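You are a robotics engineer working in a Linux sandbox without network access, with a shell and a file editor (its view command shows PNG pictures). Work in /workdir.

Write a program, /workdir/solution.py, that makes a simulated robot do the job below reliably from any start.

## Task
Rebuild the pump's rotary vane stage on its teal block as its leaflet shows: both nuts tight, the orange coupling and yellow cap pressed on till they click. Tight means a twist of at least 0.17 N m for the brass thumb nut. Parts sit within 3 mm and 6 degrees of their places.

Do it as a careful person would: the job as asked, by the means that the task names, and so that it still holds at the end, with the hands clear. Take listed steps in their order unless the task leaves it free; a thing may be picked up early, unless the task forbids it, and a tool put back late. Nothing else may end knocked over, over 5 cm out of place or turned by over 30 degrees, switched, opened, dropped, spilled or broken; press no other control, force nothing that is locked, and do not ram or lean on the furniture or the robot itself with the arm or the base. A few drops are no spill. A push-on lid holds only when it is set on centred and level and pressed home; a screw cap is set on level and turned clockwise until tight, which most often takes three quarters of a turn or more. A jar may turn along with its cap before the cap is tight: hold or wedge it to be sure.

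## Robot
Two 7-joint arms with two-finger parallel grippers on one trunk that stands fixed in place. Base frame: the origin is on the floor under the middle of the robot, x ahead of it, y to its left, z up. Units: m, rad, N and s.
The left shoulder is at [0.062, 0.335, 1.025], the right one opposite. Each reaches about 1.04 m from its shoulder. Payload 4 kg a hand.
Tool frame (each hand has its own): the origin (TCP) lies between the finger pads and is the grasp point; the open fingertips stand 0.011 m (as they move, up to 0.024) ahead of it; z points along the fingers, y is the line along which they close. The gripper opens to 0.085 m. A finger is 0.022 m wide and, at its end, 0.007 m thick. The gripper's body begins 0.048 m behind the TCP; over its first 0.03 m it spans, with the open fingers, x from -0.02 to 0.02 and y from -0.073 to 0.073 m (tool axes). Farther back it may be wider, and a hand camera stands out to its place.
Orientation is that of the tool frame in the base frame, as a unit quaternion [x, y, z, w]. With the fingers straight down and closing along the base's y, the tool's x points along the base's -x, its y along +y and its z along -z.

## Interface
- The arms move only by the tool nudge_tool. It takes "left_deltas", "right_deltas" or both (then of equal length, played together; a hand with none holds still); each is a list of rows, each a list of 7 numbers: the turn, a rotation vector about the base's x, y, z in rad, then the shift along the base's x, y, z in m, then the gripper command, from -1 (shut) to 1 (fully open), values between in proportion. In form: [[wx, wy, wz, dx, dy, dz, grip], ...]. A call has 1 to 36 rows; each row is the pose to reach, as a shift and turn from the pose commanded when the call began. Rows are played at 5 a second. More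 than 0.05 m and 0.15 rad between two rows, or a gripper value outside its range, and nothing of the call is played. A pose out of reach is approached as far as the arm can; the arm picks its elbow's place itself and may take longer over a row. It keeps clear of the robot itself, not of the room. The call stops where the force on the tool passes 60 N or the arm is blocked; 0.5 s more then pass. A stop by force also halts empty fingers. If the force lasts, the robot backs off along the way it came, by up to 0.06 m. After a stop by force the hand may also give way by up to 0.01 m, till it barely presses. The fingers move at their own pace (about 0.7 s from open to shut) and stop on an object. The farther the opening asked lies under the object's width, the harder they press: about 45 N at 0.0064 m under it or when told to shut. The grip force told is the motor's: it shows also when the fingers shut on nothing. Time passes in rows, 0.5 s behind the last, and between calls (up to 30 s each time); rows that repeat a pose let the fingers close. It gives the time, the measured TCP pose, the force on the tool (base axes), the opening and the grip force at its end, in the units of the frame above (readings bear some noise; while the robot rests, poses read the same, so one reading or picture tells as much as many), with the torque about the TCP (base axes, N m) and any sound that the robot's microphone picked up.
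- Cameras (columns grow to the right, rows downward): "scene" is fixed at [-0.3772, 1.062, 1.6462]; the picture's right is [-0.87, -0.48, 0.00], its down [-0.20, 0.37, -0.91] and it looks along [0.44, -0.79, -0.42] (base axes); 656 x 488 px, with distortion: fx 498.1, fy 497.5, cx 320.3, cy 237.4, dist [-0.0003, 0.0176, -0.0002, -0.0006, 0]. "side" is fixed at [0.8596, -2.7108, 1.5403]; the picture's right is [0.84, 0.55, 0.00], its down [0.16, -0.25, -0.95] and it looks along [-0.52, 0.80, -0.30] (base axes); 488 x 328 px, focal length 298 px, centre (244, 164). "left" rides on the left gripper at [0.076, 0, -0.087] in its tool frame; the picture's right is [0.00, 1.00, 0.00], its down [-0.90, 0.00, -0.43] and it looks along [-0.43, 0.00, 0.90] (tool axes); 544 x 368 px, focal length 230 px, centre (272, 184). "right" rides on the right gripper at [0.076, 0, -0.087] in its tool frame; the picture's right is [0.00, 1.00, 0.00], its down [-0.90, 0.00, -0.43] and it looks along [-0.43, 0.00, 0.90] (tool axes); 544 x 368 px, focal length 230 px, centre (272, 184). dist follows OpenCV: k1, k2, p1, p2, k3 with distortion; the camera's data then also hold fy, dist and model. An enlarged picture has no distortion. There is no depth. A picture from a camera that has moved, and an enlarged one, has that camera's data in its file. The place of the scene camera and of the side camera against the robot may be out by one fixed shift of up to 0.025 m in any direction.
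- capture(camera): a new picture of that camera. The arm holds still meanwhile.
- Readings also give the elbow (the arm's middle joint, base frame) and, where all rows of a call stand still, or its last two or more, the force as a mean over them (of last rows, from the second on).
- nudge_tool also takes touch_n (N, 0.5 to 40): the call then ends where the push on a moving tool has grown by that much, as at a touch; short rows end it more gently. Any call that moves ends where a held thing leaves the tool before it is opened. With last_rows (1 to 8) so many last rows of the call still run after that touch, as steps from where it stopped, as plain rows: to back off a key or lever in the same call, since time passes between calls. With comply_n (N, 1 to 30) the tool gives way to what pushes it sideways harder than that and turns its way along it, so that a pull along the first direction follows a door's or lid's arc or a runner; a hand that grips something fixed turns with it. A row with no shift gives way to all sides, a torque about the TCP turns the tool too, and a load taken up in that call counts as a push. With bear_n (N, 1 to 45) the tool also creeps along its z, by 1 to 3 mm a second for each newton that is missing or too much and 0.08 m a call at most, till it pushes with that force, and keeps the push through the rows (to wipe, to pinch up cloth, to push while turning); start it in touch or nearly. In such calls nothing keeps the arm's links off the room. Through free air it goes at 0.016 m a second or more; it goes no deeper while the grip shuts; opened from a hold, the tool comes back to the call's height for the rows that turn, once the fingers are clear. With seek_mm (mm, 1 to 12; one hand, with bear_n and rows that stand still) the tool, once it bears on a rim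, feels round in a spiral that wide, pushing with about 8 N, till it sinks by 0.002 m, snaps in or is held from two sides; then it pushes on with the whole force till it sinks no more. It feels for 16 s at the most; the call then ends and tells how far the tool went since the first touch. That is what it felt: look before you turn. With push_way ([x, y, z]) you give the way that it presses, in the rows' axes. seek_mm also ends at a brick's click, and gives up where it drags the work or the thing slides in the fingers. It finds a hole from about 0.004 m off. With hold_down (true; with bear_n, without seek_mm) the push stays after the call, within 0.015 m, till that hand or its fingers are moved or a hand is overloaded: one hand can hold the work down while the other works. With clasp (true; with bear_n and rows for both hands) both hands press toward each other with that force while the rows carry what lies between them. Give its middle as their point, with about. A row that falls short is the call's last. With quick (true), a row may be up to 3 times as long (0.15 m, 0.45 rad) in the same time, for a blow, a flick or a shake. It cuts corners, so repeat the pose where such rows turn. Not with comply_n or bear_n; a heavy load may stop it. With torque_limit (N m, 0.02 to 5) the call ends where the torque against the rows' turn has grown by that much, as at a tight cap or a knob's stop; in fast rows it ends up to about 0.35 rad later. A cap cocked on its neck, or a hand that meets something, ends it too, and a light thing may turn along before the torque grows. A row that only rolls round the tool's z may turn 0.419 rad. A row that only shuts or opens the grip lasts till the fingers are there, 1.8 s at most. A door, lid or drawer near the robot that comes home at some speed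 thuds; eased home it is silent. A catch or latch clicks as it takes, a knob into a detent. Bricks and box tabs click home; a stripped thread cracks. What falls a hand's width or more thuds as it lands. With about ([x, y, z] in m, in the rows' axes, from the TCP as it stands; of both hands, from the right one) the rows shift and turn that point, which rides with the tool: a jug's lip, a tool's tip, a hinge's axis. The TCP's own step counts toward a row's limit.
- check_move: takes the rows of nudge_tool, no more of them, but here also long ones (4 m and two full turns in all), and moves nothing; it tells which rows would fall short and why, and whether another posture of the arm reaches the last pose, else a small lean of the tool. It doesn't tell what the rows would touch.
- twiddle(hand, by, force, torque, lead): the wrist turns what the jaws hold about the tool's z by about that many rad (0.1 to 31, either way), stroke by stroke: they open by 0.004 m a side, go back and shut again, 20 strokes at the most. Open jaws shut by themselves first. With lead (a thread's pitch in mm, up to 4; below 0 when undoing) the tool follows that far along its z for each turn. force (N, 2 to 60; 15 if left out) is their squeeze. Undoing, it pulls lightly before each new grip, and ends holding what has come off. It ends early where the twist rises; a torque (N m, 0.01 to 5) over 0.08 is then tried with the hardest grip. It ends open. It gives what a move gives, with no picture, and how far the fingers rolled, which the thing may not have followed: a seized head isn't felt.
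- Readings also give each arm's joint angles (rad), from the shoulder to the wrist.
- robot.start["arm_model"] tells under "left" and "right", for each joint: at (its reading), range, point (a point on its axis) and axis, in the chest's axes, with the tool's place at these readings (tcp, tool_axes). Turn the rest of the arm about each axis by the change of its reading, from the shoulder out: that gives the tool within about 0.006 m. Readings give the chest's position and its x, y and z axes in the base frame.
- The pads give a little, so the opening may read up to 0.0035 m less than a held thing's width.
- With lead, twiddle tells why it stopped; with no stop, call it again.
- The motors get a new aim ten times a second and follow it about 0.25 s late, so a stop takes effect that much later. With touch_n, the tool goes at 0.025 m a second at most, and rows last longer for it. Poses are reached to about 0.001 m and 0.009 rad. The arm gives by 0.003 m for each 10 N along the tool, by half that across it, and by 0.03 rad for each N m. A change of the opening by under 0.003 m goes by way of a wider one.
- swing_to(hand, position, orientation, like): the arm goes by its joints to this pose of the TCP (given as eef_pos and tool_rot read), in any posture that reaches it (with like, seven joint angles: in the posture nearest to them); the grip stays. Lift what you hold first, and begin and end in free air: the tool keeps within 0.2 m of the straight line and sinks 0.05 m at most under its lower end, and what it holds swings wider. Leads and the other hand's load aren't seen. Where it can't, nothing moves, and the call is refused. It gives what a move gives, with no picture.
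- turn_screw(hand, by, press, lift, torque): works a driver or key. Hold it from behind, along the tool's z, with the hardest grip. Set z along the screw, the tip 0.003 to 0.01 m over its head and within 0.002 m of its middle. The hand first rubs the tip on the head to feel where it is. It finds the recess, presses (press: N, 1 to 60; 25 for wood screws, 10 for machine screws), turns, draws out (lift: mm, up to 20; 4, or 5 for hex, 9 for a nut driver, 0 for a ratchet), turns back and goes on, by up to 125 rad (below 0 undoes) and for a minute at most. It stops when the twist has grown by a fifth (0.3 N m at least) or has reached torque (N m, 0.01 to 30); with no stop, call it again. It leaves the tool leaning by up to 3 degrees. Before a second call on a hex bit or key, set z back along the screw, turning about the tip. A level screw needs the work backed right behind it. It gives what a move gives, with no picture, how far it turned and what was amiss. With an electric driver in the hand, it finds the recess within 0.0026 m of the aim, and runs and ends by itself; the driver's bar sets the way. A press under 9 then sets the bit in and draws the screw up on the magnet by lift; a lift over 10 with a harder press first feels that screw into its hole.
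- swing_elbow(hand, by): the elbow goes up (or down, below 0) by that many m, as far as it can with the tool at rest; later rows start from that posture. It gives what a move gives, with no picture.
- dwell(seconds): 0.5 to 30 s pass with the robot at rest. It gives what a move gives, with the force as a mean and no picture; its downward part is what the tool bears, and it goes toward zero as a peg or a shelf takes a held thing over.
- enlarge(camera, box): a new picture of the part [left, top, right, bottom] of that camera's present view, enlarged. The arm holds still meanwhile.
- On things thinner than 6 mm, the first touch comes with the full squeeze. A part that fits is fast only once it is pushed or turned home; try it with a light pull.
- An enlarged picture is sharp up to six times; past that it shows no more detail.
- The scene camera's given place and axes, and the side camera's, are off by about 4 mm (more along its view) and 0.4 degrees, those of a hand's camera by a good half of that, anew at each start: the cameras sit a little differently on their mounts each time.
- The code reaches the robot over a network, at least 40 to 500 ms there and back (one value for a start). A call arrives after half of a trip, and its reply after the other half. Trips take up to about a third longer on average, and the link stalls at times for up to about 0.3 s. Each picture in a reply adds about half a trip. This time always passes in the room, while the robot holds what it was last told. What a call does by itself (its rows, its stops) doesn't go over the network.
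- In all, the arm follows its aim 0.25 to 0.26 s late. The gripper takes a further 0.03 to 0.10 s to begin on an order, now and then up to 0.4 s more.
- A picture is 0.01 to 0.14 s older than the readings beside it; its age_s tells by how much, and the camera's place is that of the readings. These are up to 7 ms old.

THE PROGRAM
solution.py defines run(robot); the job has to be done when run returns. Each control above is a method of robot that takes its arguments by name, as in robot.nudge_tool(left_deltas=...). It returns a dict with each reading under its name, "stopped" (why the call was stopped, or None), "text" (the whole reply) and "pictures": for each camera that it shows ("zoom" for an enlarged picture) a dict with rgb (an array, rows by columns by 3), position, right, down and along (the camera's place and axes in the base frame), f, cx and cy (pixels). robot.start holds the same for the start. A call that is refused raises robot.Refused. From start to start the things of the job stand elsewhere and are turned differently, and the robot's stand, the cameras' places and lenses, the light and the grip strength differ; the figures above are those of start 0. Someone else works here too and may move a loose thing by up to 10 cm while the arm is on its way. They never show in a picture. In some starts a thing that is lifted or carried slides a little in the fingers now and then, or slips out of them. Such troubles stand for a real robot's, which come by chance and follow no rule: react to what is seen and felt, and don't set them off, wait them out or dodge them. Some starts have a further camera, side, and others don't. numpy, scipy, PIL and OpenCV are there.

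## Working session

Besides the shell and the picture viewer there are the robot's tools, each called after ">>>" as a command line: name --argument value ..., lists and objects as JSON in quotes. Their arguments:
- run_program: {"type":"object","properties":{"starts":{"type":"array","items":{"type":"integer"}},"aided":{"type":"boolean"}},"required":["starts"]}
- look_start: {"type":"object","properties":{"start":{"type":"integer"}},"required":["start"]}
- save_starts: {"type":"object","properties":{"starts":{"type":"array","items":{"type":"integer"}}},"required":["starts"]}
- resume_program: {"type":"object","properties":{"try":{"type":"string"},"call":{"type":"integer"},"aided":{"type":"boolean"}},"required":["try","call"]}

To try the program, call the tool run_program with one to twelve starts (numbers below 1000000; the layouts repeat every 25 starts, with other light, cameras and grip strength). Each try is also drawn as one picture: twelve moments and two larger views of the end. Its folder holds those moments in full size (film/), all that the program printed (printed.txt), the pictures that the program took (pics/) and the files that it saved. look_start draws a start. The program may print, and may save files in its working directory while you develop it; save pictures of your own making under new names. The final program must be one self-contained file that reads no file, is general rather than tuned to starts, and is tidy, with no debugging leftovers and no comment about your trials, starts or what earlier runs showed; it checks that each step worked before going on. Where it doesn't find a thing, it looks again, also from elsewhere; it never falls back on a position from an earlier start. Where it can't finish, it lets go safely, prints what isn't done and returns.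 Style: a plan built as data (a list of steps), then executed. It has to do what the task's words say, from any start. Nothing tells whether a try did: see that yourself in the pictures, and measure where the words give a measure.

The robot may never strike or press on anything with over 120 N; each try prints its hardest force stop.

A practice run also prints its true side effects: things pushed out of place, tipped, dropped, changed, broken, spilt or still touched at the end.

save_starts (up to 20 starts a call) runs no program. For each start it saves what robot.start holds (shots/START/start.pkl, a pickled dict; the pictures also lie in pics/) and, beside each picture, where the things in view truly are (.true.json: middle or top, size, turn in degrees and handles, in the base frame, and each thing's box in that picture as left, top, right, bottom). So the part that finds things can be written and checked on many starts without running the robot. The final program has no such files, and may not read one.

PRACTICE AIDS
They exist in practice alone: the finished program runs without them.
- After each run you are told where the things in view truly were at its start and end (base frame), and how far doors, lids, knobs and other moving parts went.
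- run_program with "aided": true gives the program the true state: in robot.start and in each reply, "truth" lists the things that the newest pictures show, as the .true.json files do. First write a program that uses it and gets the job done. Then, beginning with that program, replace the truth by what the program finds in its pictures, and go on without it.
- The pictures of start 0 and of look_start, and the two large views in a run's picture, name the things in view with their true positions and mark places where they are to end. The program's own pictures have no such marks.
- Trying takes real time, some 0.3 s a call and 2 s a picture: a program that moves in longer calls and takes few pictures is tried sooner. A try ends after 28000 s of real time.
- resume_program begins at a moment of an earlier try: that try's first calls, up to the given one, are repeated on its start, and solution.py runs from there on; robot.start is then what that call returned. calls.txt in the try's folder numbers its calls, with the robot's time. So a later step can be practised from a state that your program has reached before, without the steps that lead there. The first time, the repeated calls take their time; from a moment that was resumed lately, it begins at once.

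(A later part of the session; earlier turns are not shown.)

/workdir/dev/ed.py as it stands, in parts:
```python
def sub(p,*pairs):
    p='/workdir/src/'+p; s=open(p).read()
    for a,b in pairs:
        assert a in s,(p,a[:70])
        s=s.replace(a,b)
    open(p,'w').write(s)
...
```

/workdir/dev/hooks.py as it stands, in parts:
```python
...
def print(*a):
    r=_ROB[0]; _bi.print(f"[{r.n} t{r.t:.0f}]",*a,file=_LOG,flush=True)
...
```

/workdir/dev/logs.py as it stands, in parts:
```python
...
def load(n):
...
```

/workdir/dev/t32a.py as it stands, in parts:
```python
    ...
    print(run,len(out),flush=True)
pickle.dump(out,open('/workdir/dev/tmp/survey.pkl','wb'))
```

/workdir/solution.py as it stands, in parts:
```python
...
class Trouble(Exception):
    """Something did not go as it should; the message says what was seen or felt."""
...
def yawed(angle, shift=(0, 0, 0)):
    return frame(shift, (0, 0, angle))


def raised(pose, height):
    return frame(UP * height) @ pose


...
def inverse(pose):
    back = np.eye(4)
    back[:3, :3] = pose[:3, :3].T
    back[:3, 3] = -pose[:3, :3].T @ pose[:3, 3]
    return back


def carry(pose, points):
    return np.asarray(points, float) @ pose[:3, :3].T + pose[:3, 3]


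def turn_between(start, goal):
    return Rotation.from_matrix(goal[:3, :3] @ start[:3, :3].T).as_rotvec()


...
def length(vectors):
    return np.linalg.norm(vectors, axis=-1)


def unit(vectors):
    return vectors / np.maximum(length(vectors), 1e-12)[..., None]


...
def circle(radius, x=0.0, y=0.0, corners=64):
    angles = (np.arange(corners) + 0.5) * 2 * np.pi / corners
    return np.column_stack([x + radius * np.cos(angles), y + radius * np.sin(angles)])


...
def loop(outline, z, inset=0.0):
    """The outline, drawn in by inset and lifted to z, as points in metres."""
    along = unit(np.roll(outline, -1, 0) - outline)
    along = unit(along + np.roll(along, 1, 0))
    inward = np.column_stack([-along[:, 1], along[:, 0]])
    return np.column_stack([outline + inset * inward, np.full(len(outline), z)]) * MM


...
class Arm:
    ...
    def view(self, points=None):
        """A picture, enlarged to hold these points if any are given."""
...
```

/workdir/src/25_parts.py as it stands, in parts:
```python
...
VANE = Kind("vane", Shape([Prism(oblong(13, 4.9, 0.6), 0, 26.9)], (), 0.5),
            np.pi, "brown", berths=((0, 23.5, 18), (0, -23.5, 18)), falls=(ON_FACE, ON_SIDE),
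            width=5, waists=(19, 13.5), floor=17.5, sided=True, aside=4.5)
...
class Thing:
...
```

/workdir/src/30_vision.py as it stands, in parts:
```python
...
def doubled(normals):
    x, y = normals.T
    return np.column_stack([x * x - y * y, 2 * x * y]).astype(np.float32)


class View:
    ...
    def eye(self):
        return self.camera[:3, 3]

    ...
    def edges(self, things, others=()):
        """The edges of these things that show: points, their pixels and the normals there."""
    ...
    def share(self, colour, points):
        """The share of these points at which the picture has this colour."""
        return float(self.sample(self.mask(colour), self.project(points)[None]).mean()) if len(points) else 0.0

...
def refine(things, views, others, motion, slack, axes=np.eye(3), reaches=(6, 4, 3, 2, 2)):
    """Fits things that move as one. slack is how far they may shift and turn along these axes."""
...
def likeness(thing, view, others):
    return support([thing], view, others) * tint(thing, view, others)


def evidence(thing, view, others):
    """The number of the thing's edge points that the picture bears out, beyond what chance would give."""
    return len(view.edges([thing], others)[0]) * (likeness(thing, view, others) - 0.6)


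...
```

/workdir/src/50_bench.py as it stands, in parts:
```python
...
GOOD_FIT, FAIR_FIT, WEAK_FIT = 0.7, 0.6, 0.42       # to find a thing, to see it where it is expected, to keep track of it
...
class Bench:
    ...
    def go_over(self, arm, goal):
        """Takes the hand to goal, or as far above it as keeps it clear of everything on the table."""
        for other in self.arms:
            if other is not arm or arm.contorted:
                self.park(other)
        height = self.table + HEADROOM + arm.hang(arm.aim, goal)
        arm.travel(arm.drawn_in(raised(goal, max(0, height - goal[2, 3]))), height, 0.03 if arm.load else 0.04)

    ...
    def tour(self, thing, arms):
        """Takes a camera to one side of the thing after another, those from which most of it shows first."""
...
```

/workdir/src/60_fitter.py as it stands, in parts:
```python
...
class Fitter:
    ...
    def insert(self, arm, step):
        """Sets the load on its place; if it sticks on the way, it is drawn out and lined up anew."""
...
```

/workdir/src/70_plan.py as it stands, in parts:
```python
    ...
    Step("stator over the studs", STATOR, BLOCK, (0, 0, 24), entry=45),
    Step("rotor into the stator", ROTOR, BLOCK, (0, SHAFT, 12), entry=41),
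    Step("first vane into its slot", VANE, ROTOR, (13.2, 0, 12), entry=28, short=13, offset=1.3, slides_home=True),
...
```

```bash
cd /workdir && cat src/60_fitter.py
```

```text
# ---------------------------------------------------------------------------- handling things

TRIES = 9
PITCH = 1.0                                         # mm, of the studs
LEAST_TORQUE, MOST_TORQUE = 0.19, 0.25              # N m, for the thumb nuts
TORQUE_PER_SQUEEZE = 0.0092                         # N m per N: what the pads pass on to a nut without slipping
LEANS = np.array([0, 8, -8, 16, -16, 24, -24, 32, -32, 40]) * DEG
FALLEN = 20 * DEG                                   # a thing that is tilted by more counts as fallen
SPARE_TO_TAKE, SPARE_TO_LEAVE = 0.014, 0.008        # how much wider than the thing the fingers open
# How far (mm) the fingertips reach past the point that they pinch and stand beside it, the firmest first.
BITES = ((9, 0), (6, 0), (3, 0), (3, 5), (3, -5), (1.5, 7), (1.5, -7), (0.5, 9.5), (0.5, -9.5))


@dataclass
class Grasp:
    tool: np.ndarray        # the tool's pose in the thing's frame
    width: float
    cost: float
    spare: float = SPARE_TO_TAKE
    approach: float = APPROACH

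    @property
    def opening(self):
        return self.width + self.spare


def proper_grasps(thing):
    """Ways to hold a thing from above such that the fingers stay clear of where it is to sit."""
    kind = thing.kind
    for turn, lean, side, higher in product(np.arange(0, 360, 180 if kind.sided else 15) * DEG, LEANS,
                                            (-1, 1) if kind.aside else (0,), (0, 1.5)):
        tool = pointing(turn, lean)
        off = side * kind.aside if kind.aside else 8 * np.sin(lean)
        rise = (5 if kind.aside else 11) * abs(np.sin(lean)) + higher
        tip = carry(yawed(turn, (0, kind.hub, kind.floor)), (off, 0, rise)) * MM
        tool[:3, 3] = tip - fingertip(kind.width * MM) * tool[:3, 2]
        cant = abs((thing.pose @ tool)[2, 1])
        if cant < 0.7 and from_above([thing.pose], tool):
            yield Grasp(tool, kind.width * MM, abs(lean) * (2 if lean > 0 else 3) + 2 * cant + 0.6 * higher)


def plumb_grasps(thing):
    """The proper grasps along the thing's axis, with which it can be turned on the spot."""
    return [replace(grasp, approach=0.01) for grasp in proper_grasps(thing) if grasp.cost < 0.1]


def pinches(thing):
    """Points at which a thing can be pinched, each with the line along which to close."""
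    kind, axes = thing.kind, thing.pose[:3, :3].T
    for height in kind.waists:
        point = carry(thing.pose, height * MM * UP)
        if kind.sided or kind is COVER:
            yield from ((point, axis) for axis in axes[:2] if abs(axis[2]) < 0.7)
        elif abs(axes[2, 2]) < 0.95:
            yield point, unit(np.cross(UP, axes[2]))
        else:
            yield from ((point, pose[:3, 1]) for pose in alike(thing.pose, 30 * DEG)[:6])
    if abs(axes[2, 2]) < 0.6:
        above = thing.corners[:, 2].max() - thing.middle[2]
        for rise in {max(0, above - depth) for depth in (0.013, 0.003)}:
            yield thing.middle + rise * unit(UP - axes[2, 2] * axes[2]), axes[2]


def flanks(points, margin):
    """The least and the most y of the points that the pads would meet; z is 0 at the fingertips."""
    between = points[(abs(points[:, 0]) < PAD / 2 + margin) & (points[:, 2] < margin), 1]
    return np.array([between.min(initial=1.0), between.max(initial=-1.0)])


def makeshift_grasps(thing):
    """Ways to hold a fallen or hemmed-in thing, so that it can be turned upright or brought into the open."""
    cloud = carry(thing.pose, np.vstack([piece.cloud(1.5 * MM) for piece in thing.kind.shape.pieces]))
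    leans = np.array([0, 20, -20, 35, -30, -38, 45, 52, 60]) * DEG
    for (point, line), sign, lean, (rank, (past, beside)) in product(pinches(thing), (1, -1), leans, enumerate(BITES)):
        across = unit(np.cross(UP, sign * line))
        tips = frame(point)
        tips[:3, :3] = np.column_stack([across, sign * line, np.cross(across, sign * line)])
        tips = tips @ frame(turn=(0, lean, 0)) @ frame((beside * MM, 0, past * MM))
        points = carry(inverse(tips), cloud)
        surely, perhaps = flanks(points, -0.4 * MM), flanks(points, 1.2 * MM)
        width = surely[1] - surely[0]
        if 0 < width < WIDEST - SPARE_TO_TAKE and abs(perhaps - surely).max() < MM:
            tool = tips @ frame((0, surely.mean(), -fingertip(width)))
            yield Grasp(inverse(thing.pose) @ tool, width, 0.35 * rank + lean ** 2)


def wall_grasps():
    """Ways to hold the stator with one finger in its bore, for when there is no room on one side of it."""
    inner, outer = np.sqrt(STATOR.shape.bore ** 2 - (PAD / 2) ** 2), STATOR.width / 2 * MM
    for turn, side, lean in product(np.array([0, 15, -15, 180, 195, 165]) * DEG, (1, -1), LEANS[:5]):
        tool = frame((0, side * (inner + outer) / 2, 20 * MM)) @ pointing(0, lean)
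        yield Grasp(yawed(turn) @ tool @ frame((8 * MM - fingertip(outer - inner)) * UP), outer - inner,
                    4 * abs(lean) + abs(np.sin(turn)))


def all_grasps(thing, makeshift):
    """The proper grasps and, if asked, the others; each also with the fingers opened less, for narrow places."""
    grasps, handicap = list(proper_grasps(thing)), 1.5 * (tilt_of(thing.pose) <= FALLEN)
    if makeshift:
        others = chain(makeshift_grasps(thing), wall_grasps() if thing.kind is STATOR and handicap else ())
        grasps += [replace(grasp, cost=grasp.cost + handicap) for grasp in others]
    return grasps + [replace(grasp, cost=grasp.cost + 0.9, spare=SPARE_TO_LEAVE) for grasp in grasps]


def from_above(poses, tool):
    """Tells whether the fingers point downward when the thing that they hold so is in these poses."""
    return bool(poses) and (poses[0] @ tool)[2, 2] < -0.45


def backed(tool, distance):
    """The tool's pose, taken as steeply upward as the pads can go past what lies between them."""
    return frame(distance * unit(UP - tool[2, 1] * tool[:3, 1])) @ tool


def edge_on(arm):
    """A vane that is held by its faces shows the camera too little to be measured."""
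    return arm.load.kind is VANE and arm.width < 8 * MM


def centred(kind, hold):
    """A vane lies flat between the pads, which is surer than what the picture tells of it."""
    if kind is VANE:
        middle, face = carry(hold, kind.shape.middle), hold[:3, abs(hold[1, :3]).argmax()]
        return about(middle, (0, -middle[1], 0), np.cross(face, (0, np.sign(face[1]), 0))) @ hold
    return hold


class Fitter:
    """Carries out the steps of a plan."""

    def __init__(self, robot, plan):
        self.kinds = [step.kind for step in plan]
        self.bench = Bench(robot, self.kinds)
        self.misses = []        # the tool's poses in grasps that failed

    def prepare(self):
        bench = self.bench
        bench.find_block()
        with suppress(Trouble):
            bench.calibrate(bench.nearest_arms(bench.block.middle)[0])
        with suppress(Trouble):
            for kind in bench.survey([STAND] + self.kinds):
                print(f"Not seen so far: {kind.name}")

    # -- choosing how

    def best_goal(self, arm, hold, width, goals, short, gap, limit=np.inf, approach=APPROACH):
        """Of these poses for a thing held so, the cost of the one that suits the arm best, and that one."""
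        back = inverse(hold)
        if not from_above(goals, back):
            return limit, None
        tools = [raised(goal @ back, short + 2 * MM) for goal in goals]
        strains = [arm.effort(tool, approach) for tool in tools]
        best = limit, None
        for k in np.argsort(strains):
            if strains[k] >= best[0]:
                break
            room = gap(tools[k], width)
            room = min(room, gap(tools[k], width + SPARE_TO_LEAVE)) if room > MM else room
            if room > MM:
                cost = strains[k] + max(0, 1 - room / (3.5 * MM)) + self.bench.risk(tools[k], width)
                best = min(best, (cost, goals[k]), key=lambda pair: pair[0])
        return best

    def times_missed(self, tool):
        return sum(length((tool - miss)[:3, 3]) < 0.015 and length(turn_between(tool, miss)) < 0.5 for miss in self.misses)

    def choose(self, thing, grasps, goals, short, most_risk=np.inf):
        """The arm and grasp that serve best to bring the thing to one of goals(arm), or None."""
        gap = self.bench.clearance(thing)
        wanted = {arm: goals(arm) for arm in self.bench.arms}
        options = [(grasp.cost + 0.15 * arm.parked + 0.1 * (not arm.calibrated)
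                    + arm.effort(thing.pose @ grasp.tool, grasp.approach), arm, grasp)
                   for grasp in grasps for arm in wanted if from_above(wanted[arm], grasp.tool)]
        least, choice = np.inf, None
        for cost, arm, grasp in sorted(options, key=lambda option: option[0]):
            if cost >= least:
                break
            tool = thing.pose @ grasp.tool
            room = gap(tool, grasp.opening) + MM
            room = min(room, gap(tool, grasp.width) + MM) if room > 1.5 * MM else room
            if room > 1.5 * MM:
                risk = self.bench.risk(tool, grasp.opening) + self.times_missed(tool)
                if risk > most_risk:
                    continue
                cost += max(0, 1 - room / (5 * MM)) + risk
                more, goal = self.best_goal(arm, inverse(grasp.tool), grasp.width, wanted[arm], short, gap,
                                            least - cost, grasp.approach)
                if goal is not None:
                    least, choice = cost + more, (arm, grasp)
        return choice

    # -- taking and leaving

    def take(self, thing, arm, grasp):
        """Closes the fingers on the thing where it lies."""
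        bench = self.bench
        bench.calibrate(arm)
        arm.opening, tool = grasp.opening, thing.pose @ grasp.tool
        hover = thing.corners[:, 2].max() - tool[2, 3] + 0.036
        self.misses.append(tool)
        try:
            bench.go_over(arm, backed(tool, hover))
        except Trouble as trouble:
            raise Gone(thing, f"cannot be reached: {trouble}") from trouble
        for reach, span, enough, height in ((0.009, 8, FAIR_FIT, hover), (0.003, 4, WEAK_FIT, hover - 0.008)):
            was = replace(thing)
            if not bench.refit(arm, [thing], reach, span * DEG, WEAK_FIT if thing.lying else enough):
                raise Gone(thing, "does not show where it was")
            tool = about(was.middle, thing.middle - was.middle, turn_between(was.pose, thing.pose) * UP) @ tool
            if not bench.risk(tool, arm.opening):
                arm.shift(backed(tool, height))
            elif not arm.feel(backed(tool, height), 5, 0.005):
                raise Gone(thing, "cannot be reached: the hand touched something beside it")
        if not arm.feel(tool, 5, 0.005):
            if (arm.pose - tool)[2, 3] > 2.5 * MM:
                raise Gone(thing, "cannot be reached: the open fingers touched something")
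            arm.shift(raised(arm.aim, MM), free=False)
        arm.grip(0)
        found = arm.width
        if not -3.5 * MM < found - grasp.width < 2 * MM:
            arm.grip(max(grasp.opening, found + SPARE_TO_LEAVE))
            raise Gone(thing, f"is not between the fingers, which shut to {found / MM:.0f} mm")
        self.misses.pop()
        view = arm.close_up([thing], 0.006)
        arm.load = thing
        if not edge_on(arm):
            bench.move([thing], fit_level([thing], view, bench.known(thing), 0.002, 3 * DEG).motion)
        arm.hold = centred(thing.kind, inverse(view.tool) @ thing.pose)

    def check_hold(self, arm):
        """Measures how the load sits in the fingers; tells whether that is as it was.

        That it has slid down or swung round is believed only if the picture clearly says so; the
        fewer of its edges show, the clearer that has to be.
        """
        if edge_on(arm):
            return True
        thing, before = arm.load, arm.hold
        view, others = arm.close_up([thing], 0.01), self.bench.known(thing)
        axes, doubt = view.tool[:3, :3], 8 / max(len(view.edges([thing], others)[0]), 1)
        slack = np.array([0.4 * MM, 0.3 * MM, 0.3 * MM, 0.005, 0.01, 0.03 if thing.kind.period else 0])

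        def rated(motion, handicap):
            fit = refine(moved([thing], motion), [view], others, np.eye(4), slack, axes, (5, 3, 2, 2))
            return Fit(fit.motion @ motion, fit.quality - handicap)

        fits = [rated(np.eye(4), 0)]
        if fits[0].quality < 0.95 - doubt:
            spun = search([thing], view, others, MM, spins(4 * DEG if thing.kind.period else 0, 0.5 * DEG))
            swung = search([thing], view, others, 0.008, np.outer(np.arange(-24, 25, 3) * DEG, axes[:, 1]), axes.T[::2])
            fits += [rated(spun, 0.02 + doubt), rated(swung, 0.12 + 2 * doubt)]
            fits += [rated(frame(-slide * MM * UP), 0.04 + doubt) for slide in range(-5, 22, 2)]
        fit = max(fits, key=lambda fit: fit.quality)
        if fit.quality < WEAK_FIT - doubt:
            raise Trouble(f"the {thing.kind.name} does not show in the fingers as it should")
        arm.hold = centred(thing.kind, inverse(view.tool) @ fit.motion @ thing.pose)
        corners = thing.kind.shape.corners
        return length(carry(arm.hold, corners) - carry(before, corners)).max() < 1.5 * MM

    def lift(self, arm, height):
        """Draws the load straight up, but does not pull on what is stuck."""
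        goal = arm.drawn_in(raised(arm.aim, height))
        if not any(arm.feel(goal, 12, 0.005) for _ in range(3)):
            raise Trouble(f"the {arm.load.kind.name} does not come up")

    def lower(self, arm, goal, short, leeway):
        """Lowers the load toward goal, till it is short of it or sticks; gives the height that is left."""
        tool, left = goal @ inverse(arm.hold), np.inf
        for force in (5, 7, 9, 9, 9, 9):
            arrived = arm.feel(raised(tool, short - MM), force, 0.003)
            before, left = left, (arm.pose - tool)[2, 3] - short
            if arrived or left < 1.2 * MM or before - left < 0.4 * MM:
                break
        if left > leeway and self.check_hold(arm):
            arm.play([arm.aim] * 2, False, bear_n=10, seek_mm=3, push_way=[0, 0, -1])
            left = (arm.pose - tool)[2, 3] - short
        return left

    def centre(self, arm, place):
        """Nudges the load sideways till it is right over its place or touches something."""
        for share in (1, 0.7, 0.7, 0.5):
            way = (place - arm.load.pose)[:3, 3] * (1, 1, 0)
            if length(way) < 0.45 * MM or not arm.feel(frame(share * way) @ arm.aim, 3, 0.5 * MM):
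                return

    def release(self, arm, lengthwise=False):
        arm.load = None
        arm.grip(arm.width + SPARE_TO_LEAVE)
        arm.shift(arm.drawn_in(arm.aim @ frame(-0.045 * UP) if lengthwise else backed(arm.aim, 0.045)), 0.01)

    def on_table(self, thing, fall, arm):
        """Poses in which the thing may be put down; if it is to lie, so that the hand gets at it from its top."""
< truncated lines 295-318 >
...f fall != UPRIGHT:
            thing.last_seen = thing.middle
            bench.examine(thing)

    def drag_clear(self, thing):
        """Slides a thing that cannot be pinched toward open table, with the shut fingertips on top of it."""
        bench, corners = self.bench, thing.corners
        gap, way = bench.clearance(thing), bench.way_out(thing)
        top = corners[corners[:, 2] > corners[:, 2].max() - MM].mean(0)
        for share, lean, turn, arm in product((0, 0.15, 0.3), LEANS, range(0, 360, 15), bench.nearest_arms(top)):
            tool = frame(top + share * way) @ pointing(turn * DEG, lean) @ frame(-fingertip(0) * UP)
            if all(arm.effort(pose) < 1 and gap(pose, 0) > MM for pose in (tool, frame(way) @ tool)):
                bench.calibrate(arm)
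                arm.opening = 0.0
                bench.go_over(arm, raised(tool, 0.03))
                arm.feel(raised(tool, -2 * MM), 3, 0.003)
                if (arm.pose - tool)[2, 3] < 4 * MM:
                    arm.play(arm.line(frame(way) @ arm.aim, 0.002), False, bear_n=3, push_way=[0, 0, -1])
                arm.shift(arm.drawn_in(raised(arm.aim, 0.05)))
                return

    def let_go(self):
        """After trouble, puts down what a hand still holds."""
        for arm in self.bench.arms:
            try:
                if arm.load:
                    self.lift(arm, max(0.005, self.bench.table + HEADROOM - arm.load.corners[:, 2].min()))
                    self.set_down(arm)
            except Trouble as trouble:
                print(f"  {trouble}")
                with suppress(Trouble):
                    if arm.load:
                        arm.feel(raised(arm.aim, self.bench.table - arm.load.corners[:, 2].min()), 4, 0.005)
                        arm.load.lose()
                        self.release(arm)

    # -- fastening

    def screw_tight(self, arm, place):
        """Seats the held nut and runs it down its stud till the twist is reached; tells whether it was.

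        Before each bout of turning, the open fingers are centred on the stud.
        """
        if tilt_of(arm.pose @ FINGERS_DOWN) > 1.5 * DEG or length(arm.hold[:2, 3]) > 2 * MM:
            return False
        torque = min(MOST_TORQUE, TORQUE_PER_SQUEEZE * float(arm.reading("gripper_force")))
        height = (arm.load.pose - place)[2, 3]
        arm.play([arm.aim] * 4, False, bear_n=5, push_way=[0, 0, -1])
        arm.load = None
        for _ in range(8):
            arm.grip(NUT.width * MM + SPARE_TO_LEAVE)
            over = place[:3, 3] + (max(height, 0) + NUT.floor * MM + fingertip(NUT.width * MM)) * UP
            arm.shift(frame(over) @ pointing(heading_of(arm.aim)))
            reply = arm.call("twiddle", hand=arm.side, by=25, force=20, torque=max(torque, LEAST_TORQUE), lead=PITCH)
            height -= reply["fingers rolled"] / (2 * np.pi) * PITCH * MM
            if reply["stopped"] and "nothing" not in reply["stopped"] and height > 3 * MM:
                print("  the nut binds before it is down; it is turned back")
                reply = arm.call("twiddle", hand=arm.side, by=-2 * np.pi, force=20, lead=-PITCH) | {"stopped": None}
                height += PITCH * MM
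            arm.rebase()
            if reply["stopped"]:
                return "torque asked" in reply["stopped"]
            torque -= 0.012 * (height < 0)
        return False

    def press_till_click(self, arm, place):
        """Presses the held part down, harder and harder, till it is heard to click; tells whether it was."""
        for force in (13, 17, 21):
            if not arm.clicks:
                arm.play([arm.aim] * 8, False, bear_n=force, push_way=[float(part) for part in -place[:3, 2]])
        return arm.clicks > 0

    def turn_rotor(self, *angles):
        """Turns the fitted rotor by its shaft to these angles against the studs' line; gives the one that shows then."""
        bench, rotor = self.bench, self.bench.fitted(ROTOR)
        rest = rotor.pose

        def shown():
            return wrap(bearing(rotor.pose[:, 0]) - bearing(bench.block.pose[:, 0]), np.pi)

        choice = self.choose(rotor, plumb_grasps(rotor), lambda arm: [rest @ yawed(angles[0])], 0.0)
        if choice is None:
            raise Trouble("no hand gets at the rotor's shaft")
        arm = choice[0]
        try:
            self.take(rotor, *choice)
            goals = [about(rotor.middle, turn=(angle - shown()) * UP) @ arm.aim for angle in angles]
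        finally:
            arm.load, rotor.pose = None, rest
        for goal in goals:
            arm.play(arm.line(goal, MM), False, torque_limit=0.2)
        self.release(arm)
        bench.refit(arm, [rotor], 4 * MM, 30 * DEG)
        return shown()

    def wipe_in(self, vane):
        """Turns the vane toward the narrow side of the bore and back, so that the wall pushes it into its slot.

        Vanes lag behind in their slots, so the rotor ends a little past the studs' line.
        """
        side = np.sign(carry(inverse(self.bench.block.pose), vane.middle)[0])
        end = -2 * DEG * side
        angle = self.turn_rotor(55 * DEG * side, end)
        for _ in range(3):
            if abs(angle - end) > 2 * DEG:
                angle = self.turn_rotor(end)

    # -- one step

    def place_of(self, step):
        return self.bench.fitted(step.base).pose @ seat(*step.seat)

    def ways_in(self, step):
        """Poses in which the part may be set on, and how far short of them it may be let go, the best first."""
        place, kind = self.place_of(step) @ seat(step.offset, 0, 0), step.kind
        yield alike(place, kind.period), step.short * MM
        if step.slides_home:
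            yield alike(place, kind.period), (step.entry - 5) * MM
        if kind is ROTOR:
            yield alike(place, 0), 0.0

    def locate(self, kind):
        """A loose thing of this kind; those whose places are not known are looked for."""
        bench = self.bench
        loose = bench.loose(kind)
        if any(thing.pose is None for thing in loose):
            for thing in loose:
                if thing.pose is None and thing.last_seen is None:
                    thing.last_seen = bench.block.middle
            bench.survey([kind] * len(loose))
        found = [thing for thing in loose if thing.pose is not None]
        if not found:
            raise Trouble(f"no {kind.name} shows from anywhere")
        return min(found, key=lambda thing: length(thing.middle - bench.block.middle))

    def next_move(self, step, thing):
        """How to take the part: the arm, the grasp, and whether it can go in like that or has to be put down."""
        kind, tilt = thing.kind, tilt_of(thing.pose)
        grasps = lru_cache(partial(all_grasps, thing))
        direct = [(lambda arm, goals=goals: goals, short, True) for goals, short in self.ways_in(step)]
        upright, *lying = [(partial(self.on_table, thing, fall), 0.0, False) for fall in kind.landings]
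        stands_first = tilt > 30 * DEG and kind not in (ROTOR, POPPET)
        moves = ([upright] + direct if stands_first else direct + [upright]) + lying
        for most_risk, (goals, short, goes_in) in product((1.1, np.inf), moves):
            choice = self.choose(thing, grasps(tilt > FALLEN or not goes_in), goals, short, most_risk)
            if choice:
                return *choice, goes_in
        return None

    def fetch(self, step):
        """Takes a part up in a way that lets it be fitted; gives the arm that holds it."""
        thing = self.locate(step.kind)
        for _ in range(5):
            move = self.next_move(step, thing)
            if move is None:
                self.drag_clear(thing)
                raise Gone(thing, "lay where no hand could pinch it")
            arm, grasp, goes_in = move
            self.take(thing, arm, grasp)
            self.lift(arm, 0.022)
            if goes_in:
                return arm
            self.set_down(arm)
            thing = self.locate(step.kind) if thing.pose is None else thing
        raise Gone(thing, "cannot be taken in a way that lets it go in")

    def line_up(self, arm, step):
        """Brings the load just over its place; gives the pose it is to have there and how far short to stop."""
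        bench, entry = self.bench, step.entry * MM
        for _ in range(5):
            for goals, short in self.ways_in(step):
                _, goal = self.best_goal(arm, arm.hold, arm.width, goals, short + MM, bench.clearance(arm.load))
                if goal is not None:
                    break
            else:
                break
            turn = inverse(self.place_of(step)) @ goal
            if length((goal @ inverse(arm.hold) - arm.aim)[:2, 3]) > 0.01 or length(turn_between(arm.load.pose, goal)) > 0.6:
                bench.go_over(arm, raised(goal @ inverse(arm.hold), entry + 0.02))
            if not self.check_hold(arm) or not bench.check_block(arm):
                continue
            arm.shift(raised(self.place_of(step) @ turn @ inverse(arm.hold), entry + 0.016))
            if not bench.check_block(arm):
                continue
            goal = self.place_of(step) @ turn
            for height in (0.009, 0.004):
                arm.shift(raised(goal @ inverse(arm.hold), entry + height))
            if self.check_hold(arm):
                arm.shift(raised(goal @ inverse(arm.hold), entry + 0.002))
                return goal, short
        raise Trouble(f"the {step.kind.name} cannot be lined up with its place as it is held")

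    def insert(self, arm, step):
        """Sets the load on its place; if it sticks on the way, it is drawn out and lined up anew."""
        for _ in range(3):
            goal, short = self.line_up(arm, step)
            left = self.lower(arm, goal, short, step.leeway * MM)
            if left < step.leeway * MM:
                if step.offset:
                    self.centre(arm, self.place_of(step))
                return
            print(f"  the {step.kind.name} stopped {left / MM:.0f} mm short")
            self.lift(arm, max(0, step.entry * MM - short - left) + 0.012)
        raise Trouble(f"the {step.kind.name} does not go in")

    def sighting(self, arm, step, others):
        """The pose against its place in which the step's part shows there, or None if it does not."""
        kind, place = step.kind, self.place_of(step)
        ghosts = [Thing(kind, raised(place, height * MM)) for height in np.arange(0, step.entry + 2, 3)]
        view, merits = arm.close_up(ghosts, 0.005), []
        if kind is VANE:
            ghosts = [Thing(kind, ghost.pose @ seat(x, 0, 0)) for ghost in ghosts for x in np.linspace(-4, 4, 21)]
            merits = coverage(ghosts, view, others)
            return inverse(place) @ ghosts[merits.argmax()].pose if merits.max() >= WEAK_FIT else None
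        turns = spins(90 * DEG if kind is ROTOR else 0, 4 * DEG)
        slack = np.array([0.4 * MM, 0.4 * MM, 2 * MM, 0.01, 0.01, 0.5 if kind.period else 0])
        for ghost in ghosts:
            motion = search([ghost], view, others, MM, turns, 0.4 * place[:3, :2].T)
            fit = refine([ghost], [view], others, motion, slack, place[:3, :3], (4, 3, 2, 2))
            ghost.pose = fit.motion @ ghost.pose
            merits.append(fit.quality * tint(ghost, view, others))
            if merits[-1] > 0.88:
                break
        return inverse(place) @ ghosts[np.argmax(merits)].pose if max(merits) >= FAIR_FIT else None

    def inspect(self, arm, step, thing):
        """Looks at the step's place, from up to three sides; tells whether the part sits right.

        The thing gets the pose in which it shows there, or none if it is not there at all.
        """
        bench, kind, offs = self.bench, step.kind, []
        limits = np.array([3, 3, 5 if kind is VANE else 2.5]) * MM
        arms = [arm] if arm else bench.nearest_arms(bench.block.middle)
        thing.pose = self.place_of(step)
        for looker in islice(chain([arm] if arm and kind is not VANE else [], bench.tour(thing, arms)), 3 if arm else 2):
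            bench.check_block(looker)
            off = self.sighting(looker, step, bench.known(thing))
            if off is not None:
                turn = wrap(bearing(off[:, 0]), kind.period) if kind.period else 0.0
                if (abs(off[:3, 3]) < limits).all() and max(tilt_of(off), abs(turn)) < 3 * DEG:
                    thing.pose = self.place_of(step) @ yawed(turn, (*off[:2, 3], 0))
                    return True
                offs.append(off)
                if len(offs) == 2:
                    break
        thing.pose = self.place_of(step) @ offs[-1] if offs else None
        return False

    def finish(self, arm, step, thing):
        """Goes over a part till it is seen to sit right and has been fastened; tells whether it is there at all."""
        kind, fastened = step.kind, not step.fasten
        for _ in range(4):
            if arm:
                fastened = not step.fasten or step.fasten(self, arm, self.place_of(step))
                thing.last_seen = thing.middle
                self.release(arm)
            if self.inspect(arm, step, thing) and fastened:
                thing.fitted = True
                return True
            if thing.pose is None:
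                return False
            place = self.place_of(step)
            if kind is VANE and (thing.pose - place)[2, 3] < 5 * MM:
                self.wipe_in(thing)
                arm = None
                continue
            goal = min(alike(place, kind.period or DEG), key=lambda pose: np.linalg.norm(pose - thing.pose))
            grasps = plumb_grasps(thing) if kind is NUT else list(proper_grasps(thing))
            choice = self.choose(thing, grasps, lambda arm: [goal], step.short * MM)
            if choice is None:
                break
            arm = choice[0]
            self.take(thing, *choice)
            if kind.period or (thing.pose - place)[2, 3] > (step.short + 2) * MM:
                self.lower(arm, goal, step.short * MM, step.leeway * MM)
        if arm and arm.load:
            self.release(arm)
        raise Trouble(f"the {kind.name} is on its place, but " + ("does not sit right" if fastened else "is not fastened"))

    def perform(self, step):
        bench = self.bench
        for arm in bench.arms:
            arm.clicks = 0
        for _ in range(TRIES):
            try:
                near = [thing for thing in bench.loose(step.kind) if thing.may_be_at(self.place_of(step))]
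                if near and self.finish(None, step, near[0]):
                    return
                arm = self.fetch(step)
                self.insert(arm, step)
                if self.finish(arm, step, arm.load):
                    return
                print(f"  the {step.kind.name} does not show on its place")
            except Trouble as trouble:
                print(f"  {trouble}")
                self.let_go()
        raise Trouble(f"{TRIES} tries did not do it")
```

```bash
cd /workdir && sed -i 's|Step("rotor into the stator", ROTOR, BLOCK, (0, SHAFT, 12), entry=41),|Step("rotor into the stator", ROTOR, BLOCK, (0, SHAFT, 12), entry=41, leeway=6),|' src/70_plan.py && grep -n rotor src/70_plan.py; for s in 25_parts.py:151 30_vision.py:269 30_vision.py:313 50_bench.py:4 50_bench.py:178 50_bench.py:182 50_bench.py:290 50_bench.py:293 50_bench.py:360 60_fitter.py:167 60_fitter.py:391 60_fitter.py:495 60_fitter.py:552 60_fitter.py:595; do f=${s%:*}; n=${s#*:}; echo "== $s"; sed -n "$((n-1)),$((n+1))p" src/$f; done; cat dev/ed.py; diff -r old/src_v9 src | head -120
```

```text
20:    Step("rotor into the stator", ROTOR, BLOCK, (0, SHAFT, 12), entry=41, leeway=6),
== 25_parts.py:151
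        """The points and directions of the edges that show from eye; of a black thing on its side, its outline."""
        points, along = self.kind.shape.edges(carry(inverse(self.pose), eye), self.kind.colour == "black" and self.lying)
        return carry(self.pose, points), along @ self.pose[:3, :3].T
== 30_vision.py:269
    if kind.dot:
        worth *= 0.6 + 0.4 * min(1.0, 2 * view.share("red", carry(thing.pose, loop(circle(2, *kind.dot[:2], 8), kind.dot[2]))))
    return worth
== 30_vision.py:313
        edges, face = np.zeros((2 * half + 1, 2 * half + 1, 2), np.float32), np.zeros((2 * half + 1,) * 2, np.float32)
        np.add.at(edges, (cells[:, 1], cells[:, 0]), -doubled(unit(carry(yawed(turn), along[flat])[:, :2])) / len(cells))
        cv2.fillConvexPoly(face, cv2.convexHull(cells[coloured[flat]]), 1.0)
== 50_bench.py:4

GOOD_FIT, FAIR_FIT, WEAK_FIT = 0.7, 0.6, 0.42       # to find a thing, to see it where it is expected, to keep track of it
BENCH_HEIGHTS = (0.75, 0.80, 0.70, 0.85, 0.65)      # where the block is sought till the table is measured
== 50_bench.py:178
            if thing is not self.block:
                verdicts = [(min(merit, 1.2 * likeness(Thing(kind, pose), view.twin, others)), pose) for merit, pose in verdicts]
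            verdicts.sort(key=lambda verdict: -verdict[0])
== 50_bench.py:182
            if thing.last_seen is not None:
                near = [pose for merit, pose in verdicts if 0.15 < merit <= 0.45 and length(pose[:2, 3] - thing.last_seen[:2]) < 0.12]
                yield from ((pose, GOOD_FIT) for pose in near[:2])
== 50_bench.py:290
            ghost = Thing(kind, guess)
            flat = refine([ghost], views, others, np.eye(4), np.array([0.01, 0.01, 0.003, 0, 0, 0.1])).motion @ ghost.pose
            for pose, favour in ((flat, 1.15), (fit_askew(ghost, views, others), 1.0)):
== 50_bench.py:293
                sunk = Thing(kind, pose).corners[:, 2].min() < self.table - 5 * MM
                verdicts.append((0 if sunk else favour * sum(evidence(Thing(kind, pose), view, others) for view in views), pose))
        worth, pose = max(verdicts, key=lambda verdict: verdict[0])
== 50_bench.py:360
        turns = np.arange(0, 360, 30) * DEG
        room = np.array([taken.query((spots[:, None] + carry(yawed(turn), footprint))[..., :2])[0].min(1) for turn in turns])
        awkward = np.maximum(0, abs(length((spots - arm.shoulder)[:, :2]) - 0.53) - 0.08)
== 60_fitter.py:167
    def times_missed(self, tool):
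        return sum(length((tool - miss)[:3, 3]) < 0.015 and length(turn_between(tool, miss)) < 0.5 for miss in self.misses)

== 60_fitter.py:391
    def turn_rotor(self, *angles):
        """Turns the fitted rotor by its shaft to these angles against the studs' line; gives the one that shows then."""
        bench, rotor = self.bench, self.bench.fitted(ROTOR)
== 60_fitter.py:495
            turn = inverse(self.place_of(step)) @ goal
            if length((goal @ inverse(arm.hold) - arm.aim)[:2, 3]) > 0.01 or length(turn_between(arm.load.pose, goal)) > 0.6:
                bench.go_over(arm, raised(goal @ inverse(arm.hold), entry + 0.02))
== 60_fitter.py:552
        thing.pose = self.place_of(step)
        for looker in islice(chain([arm] if arm and kind is not VANE else [], bench.tour(thing, arms)), 3 if arm else 2):
            bench.check_block(looker)
== 60_fitter.py:595
            self.release(arm)
        raise Trouble(f"the {kind.name} is on its place, but " + ("does not sit right" if fastened else "is not fastened"))

def sub(p,*pairs):
    p='/workdir/src/'+p; s=open(p).read()
    for a,b in pairs:
        assert a in s,(p,a[:70])
        s=s.replace(a,b)
    open(p,'w').write(s)
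def func(p,name,new):
    """replace def name (any indent) up to the next def/comment/class of the same or lower indent"""
    import re
    p='/workdir/src/'+p; s=open(p).read()
    m=re.search(r'^( *)def '+name+r'\(',s,re.M); assert m,name
    n=len(m.group(1)); e=re.compile(r'\n\n+(?= {0,%d}\S)|\n*\Z'%n).search(s,m.end())
    open(p,'w').write(s[:m.start()]+new.strip('\n')+s[e.start():])
diff -r old/src_v9/60_fitter.py src/60_fitter.py
268c268
<     def lower(self, arm, goal, short):
---
>     def lower(self, arm, goal, short, leeway):
276c276
<         if left > 2.2 * MM and self.check_hold(arm):
---
>         if left > leeway and self.check_hold(arm):
357c357,360
<         """Runs the held nut down its stud till the twist is reached; tells whether it was."""
---
>         """Seats the held nut and runs it down its stud till the twist is reached; tells whether it was.
> 
>         Before each bout of turning, the open fingers are centred on the stud.
>         """
361c364,366
<         height, arm.load = (arm.load.pose - place)[2, 3], None
---
>         height = (arm.load.pose - place)[2, 3]
>         arm.play([arm.aim] * 4, False, bear_n=5, push_way=[0, 0, -1])
>         arm.load = None
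362a368,370
>             arm.grip(NUT.width * MM + SPARE_TO_LEAVE)
>             over = place[:3, 3] + (max(height, 0) + NUT.floor * MM + fingertip(NUT.width * MM)) * UP
>             arm.shift(frame(over) @ pointing(heading_of(arm.aim)))
365c373
<             if reply["stopped"] and height > 3 * MM:
---
>             if reply["stopped"] and "nothing" not in reply["stopped"] and height > 3 * MM:
373,375d380
<             arm.grip(NUT.width * MM + SPARE_TO_LEAVE)
<             over = place[:3, 3] + (max(height, 0) + NUT.floor * MM + fingertip(NUT.width * MM)) * UP
<             arm.shift(frame(over) @ pointing(heading_of(arm.aim)))
509,510c514,515
<             left = self.lower(arm, goal, short)
<             if left < 2.2 * MM:
---
>             left = self.lower(arm, goal, short, step.leeway * MM)
>             if left < step.leeway * MM:
587c592
<                 self.lower(arm, goal, step.short * MM)
---
>                 self.lower(arm, goal, step.short * MM, step.leeway * MM)
diff -r old/src_v9/70_plan.py src/70_plan.py
11a12
>     leeway: float = 2.2     # mm by which it may stick above that and still be let go
19c20
<     Step("rotor into the stator", ROTOR, BLOCK, (0, SHAFT, 12), entry=41),
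---
>     Step("rotor into the stator", ROTOR, BLOCK, (0, SHAFT, 12), entry=41, leeway=6),
```

```bash
cd /workdir && cat > /tmp/e.py <<'EOF'
import sys; sys.path.insert(0,'/workdir/dev')
from ed import sub
sub('25_parts.py',("""        points, along = self.kind.shape.edges(carry(inverse(self.pose), eye), self.kind.colour == "black" and self.lying)
""","""        outline_only = self.kind.colour == "black" and self.lying
        points, along = self.kind.shape.edges(carry(inverse(self.pose), eye), outline_only)
"""))
sub('30_vision.py',("""        worth *= 0.6 + 0.4 * min(1.0, 2 * view.share("red", carry(thing.pose, loop(circle(2, *kind.dot[:2], 8), kind.dot[2]))))
""","""        dot = carry(thing.pose, loop(circle(2, *kind.dot[:2], 8), kind.dot[2]))
        worth *= 0.6 + 0.4 * min(1.0, 2 * view.share("red", dot))
"""),
("""        np.add.at(edges, (cells[:, 1], cells[:, 0]), -doubled(unit(carry(yawed(turn), along[flat])[:, :2])) / len(cells))
""","""        directions = unit(carry(yawed(turn), along[flat])[:, :2])
        np.add.at(edges, (cells[:, 1], cells[:, 0]), -doubled(directions) / len(cells))
"""))
sub('50_bench.py',("""GOOD_FIT, FAIR_FIT, WEAK_FIT = 0.7, 0.6, 0.42       # to find a thing, to see it where it is expected, to keep track of it
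""","""GOOD_FIT, FAIR_FIT, WEAK_FIT = 0.7, 0.6, 0.42       # to find a thing, to see it where it is expected, to follow it
"""),
("""                verdicts = [(min(merit, 1.2 * likeness(Thing(kind, pose), view.twin, others)), pose) for merit, pose in verdicts]
""","""                verdicts = [(min(merit, 1.2 * likeness(Thing(kind, pose), view.twin, others)), pose)
                            for merit, pose in verdicts]
"""),
("""                near = [pose for merit, pose in verdicts if 0.15 < merit <= 0.45 and length(pose[:2, 3] - thing.last_seen[:2]) < 0.12]
""","""                near = [pose for merit, pose in verdicts
                        if 0.15 < merit <= 0.45 and length(pose[:2, 3] - thing.last_seen[:2]) < 0.12]
"""),
("""            flat = refine([ghost], views, others, np.eye(4), np.array([0.01, 0.01, 0.003, 0, 0, 0.1])).motion @ ghost.pose
""","""            slack = np.array([0.01, 0.01, 0.003, 0, 0, 0.1])
            flat = refine([ghost], views, others, np.eye(4), slack).motion @ ghost.pose
"""),
("""                verdicts.append((0 if sunk else favour * sum(evidence(Thing(kind, pose), view, others) for view in views), pose))
""","""                worth = 0 if sunk else sum(evidence(Thing(kind, pose), view, others) for view in views)
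                verdicts.append((favour * worth, pose))
"""),
("""        room = np.array([taken.query((spots[:, None] + carry(yawed(turn), footprint))[..., :2])[0].min(1) for turn in turns])
""","""        room = np.array([taken.query((spots[:, None] + carry(yawed(turn), footprint))[..., :2])[0].min(1)
                         for turn in turns])
"""))
sub('60_fitter.py',("""        return sum(length((tool - miss)[:3, 3]) < 0.015 and length(turn_between(tool, miss)) < 0.5 for miss in self.misses)
""","""        return sum(length((tool - miss)[:3, 3]) < 0.015 and length(turn_between(tool, miss)) < 0.5
                   for miss in self.misses)
"""),
("""Turns the fitted rotor by its shaft to these angles against the studs' line; gives the one that shows then.""",
 """Turns the fitted rotor by its shaft to these angles against the studs' line; gives the one it ends at."""),
("""            if length((goal @ inverse(arm.hold) - arm.aim)[:2, 3]) > 0.01 or length(turn_between(arm.load.pose, goal)) > 0.6:
                bench.go_over(arm, raised(goal @ inverse(arm.hold), entry + 0.02))
""","""            tool = goal @ inverse(arm.hold)
            if length((tool - arm.aim)[:2, 3]) > 0.01 or length(turn_between(arm.load.pose, goal)) > 0.6:
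                bench.go_over(arm, raised(tool, entry + 0.02))
"""),
("""        for looker in islice(chain([arm] if arm and kind is not VANE else [], bench.tour(thing, arms)), 3 if arm else 2):
""","""        lookers = chain([arm] if arm and kind is not VANE else [], bench.tour(thing, arms))
        for looker in islice(lookers, 3 if arm else 2):
"""),
("""        raise Trouble(f"the {kind.name} is on its place, but " + ("does not sit right" if fastened else "is not fastened"))
""","""        fault = "does not sit right" if fastened else "is not fastened"
        raise Trouble(f"the {kind.name} is on its place, but {fault}")
"""))
EOF
python3 /tmp/e.py && sed -n 278,305p src/50_bench.py && sed -n 303,322p src/30_vision.py && cat src/*.py > solution.py && python3 -c "
import ast;ast.parse(open('solution.py').read());import solution;print('ok')" && awk 'length>120' solution.py; python3 -m pyflakes solution.py 2>&1 | head; cp -r src old/src_v11
```

```text
                self.examine(thing)
        return missing

    def examine(self, thing):
        """Finds from close by, and from two sides, how a thing lies that had gone astray."""
        kind, others = thing.kind, self.known(thing)
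        arm = self.nearest_arms(thing.middle)[0]
        self.calibrate(arm)
        views = [arm.close_up([thing], 0.02) for _ in islice(self.tour(thing, [arm]), 2)]
        if not views:
            return
        verdicts = []
        for _, guess in self.ways_to_lie(thing, views[0], others):
            ghost = Thing(kind, guess)
            slack = np.array([0.01, 0.01, 0.003, 0, 0, 0.1])
            flat = refine([ghost], views, others, np.eye(4), slack).motion @ ghost.pose
            for pose, favour in ((flat, 1.15), (fit_askew(ghost, views, others), 1.0)):
                sunk = Thing(kind, pose).corners[:, 2].min() < self.table - 5 * MM
                worth = 0 if sunk else sum(evidence(Thing(kind, pose), view, others) for view in views)
                verdicts.append((favour * worth, pose))
        worth, pose = max(verdicts, key=lambda verdict: verdict[0])
        if worth > 0:
            thing.pose, thing.last_seen = pose, None
            self.settle(thing)
        else:
            self.mirages.append(Thing(kind, thing.pose))
            thing.pose = None

    grid = np.dstack(np.meshgrid(np.arange(low[0], high[0], step), np.arange(low[1], high[1], step), level + height))
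    pixels = view.project(grid)
    inside = ((pixels > 0) & (pixels < view.size - 1)).all(2).astype(np.float32)
    grain = cv2.split(grain_of(view.sample(view.rgb, pixels), 0.7) * cv2.erode(inside, np.ones((7, 7)))[..., None])
    paint = view.sample(view.mask(kind.colour), pixels) if kind.colour else inside
    half = int(length(points[:, :2]).max() / step) + 2
    period = kind.period if abs(rest[2, 2]) > 0.99 else 2 * np.pi
    best, turns = np.zeros_like(inside), np.zeros_like(inside)
    for turn in np.arange(0, period or 0.01, 2.2 / half):
        cells = np.round(carry(yawed(turn), points[flat])[:, :2] / step).astype(np.int32) + half
        edges, face = np.zeros((2 * half + 1, 2 * half + 1, 2), np.float32), np.zeros((2 * half + 1,) * 2, np.float32)
        directions = unit(carry(yawed(turn), along[flat])[:, :2])
        np.add.at(edges, (cells[:, 1], cells[:, 0]), -doubled(directions) / len(cells))
        cv2.fillConvexPoly(face, cv2.convexHull(cells[coloured[flat]]), 1.0)
        score = 0.1 + sum(cv2.filter2D(g, -1, e) for g, e in zip(grain, cv2.split(edges)))
        score *= np.minimum(1, 2 * cv2.filter2D(paint, -1, face / face.sum()))
        turns[score > best], best = turn, np.maximum(score, best)
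    poses = []
    while len(poses) < count and best.max() > 0.2:
        row, column = np.unravel_index(best.argmax(), best.shape)
ok
python3.13: No module named pyflakes
```

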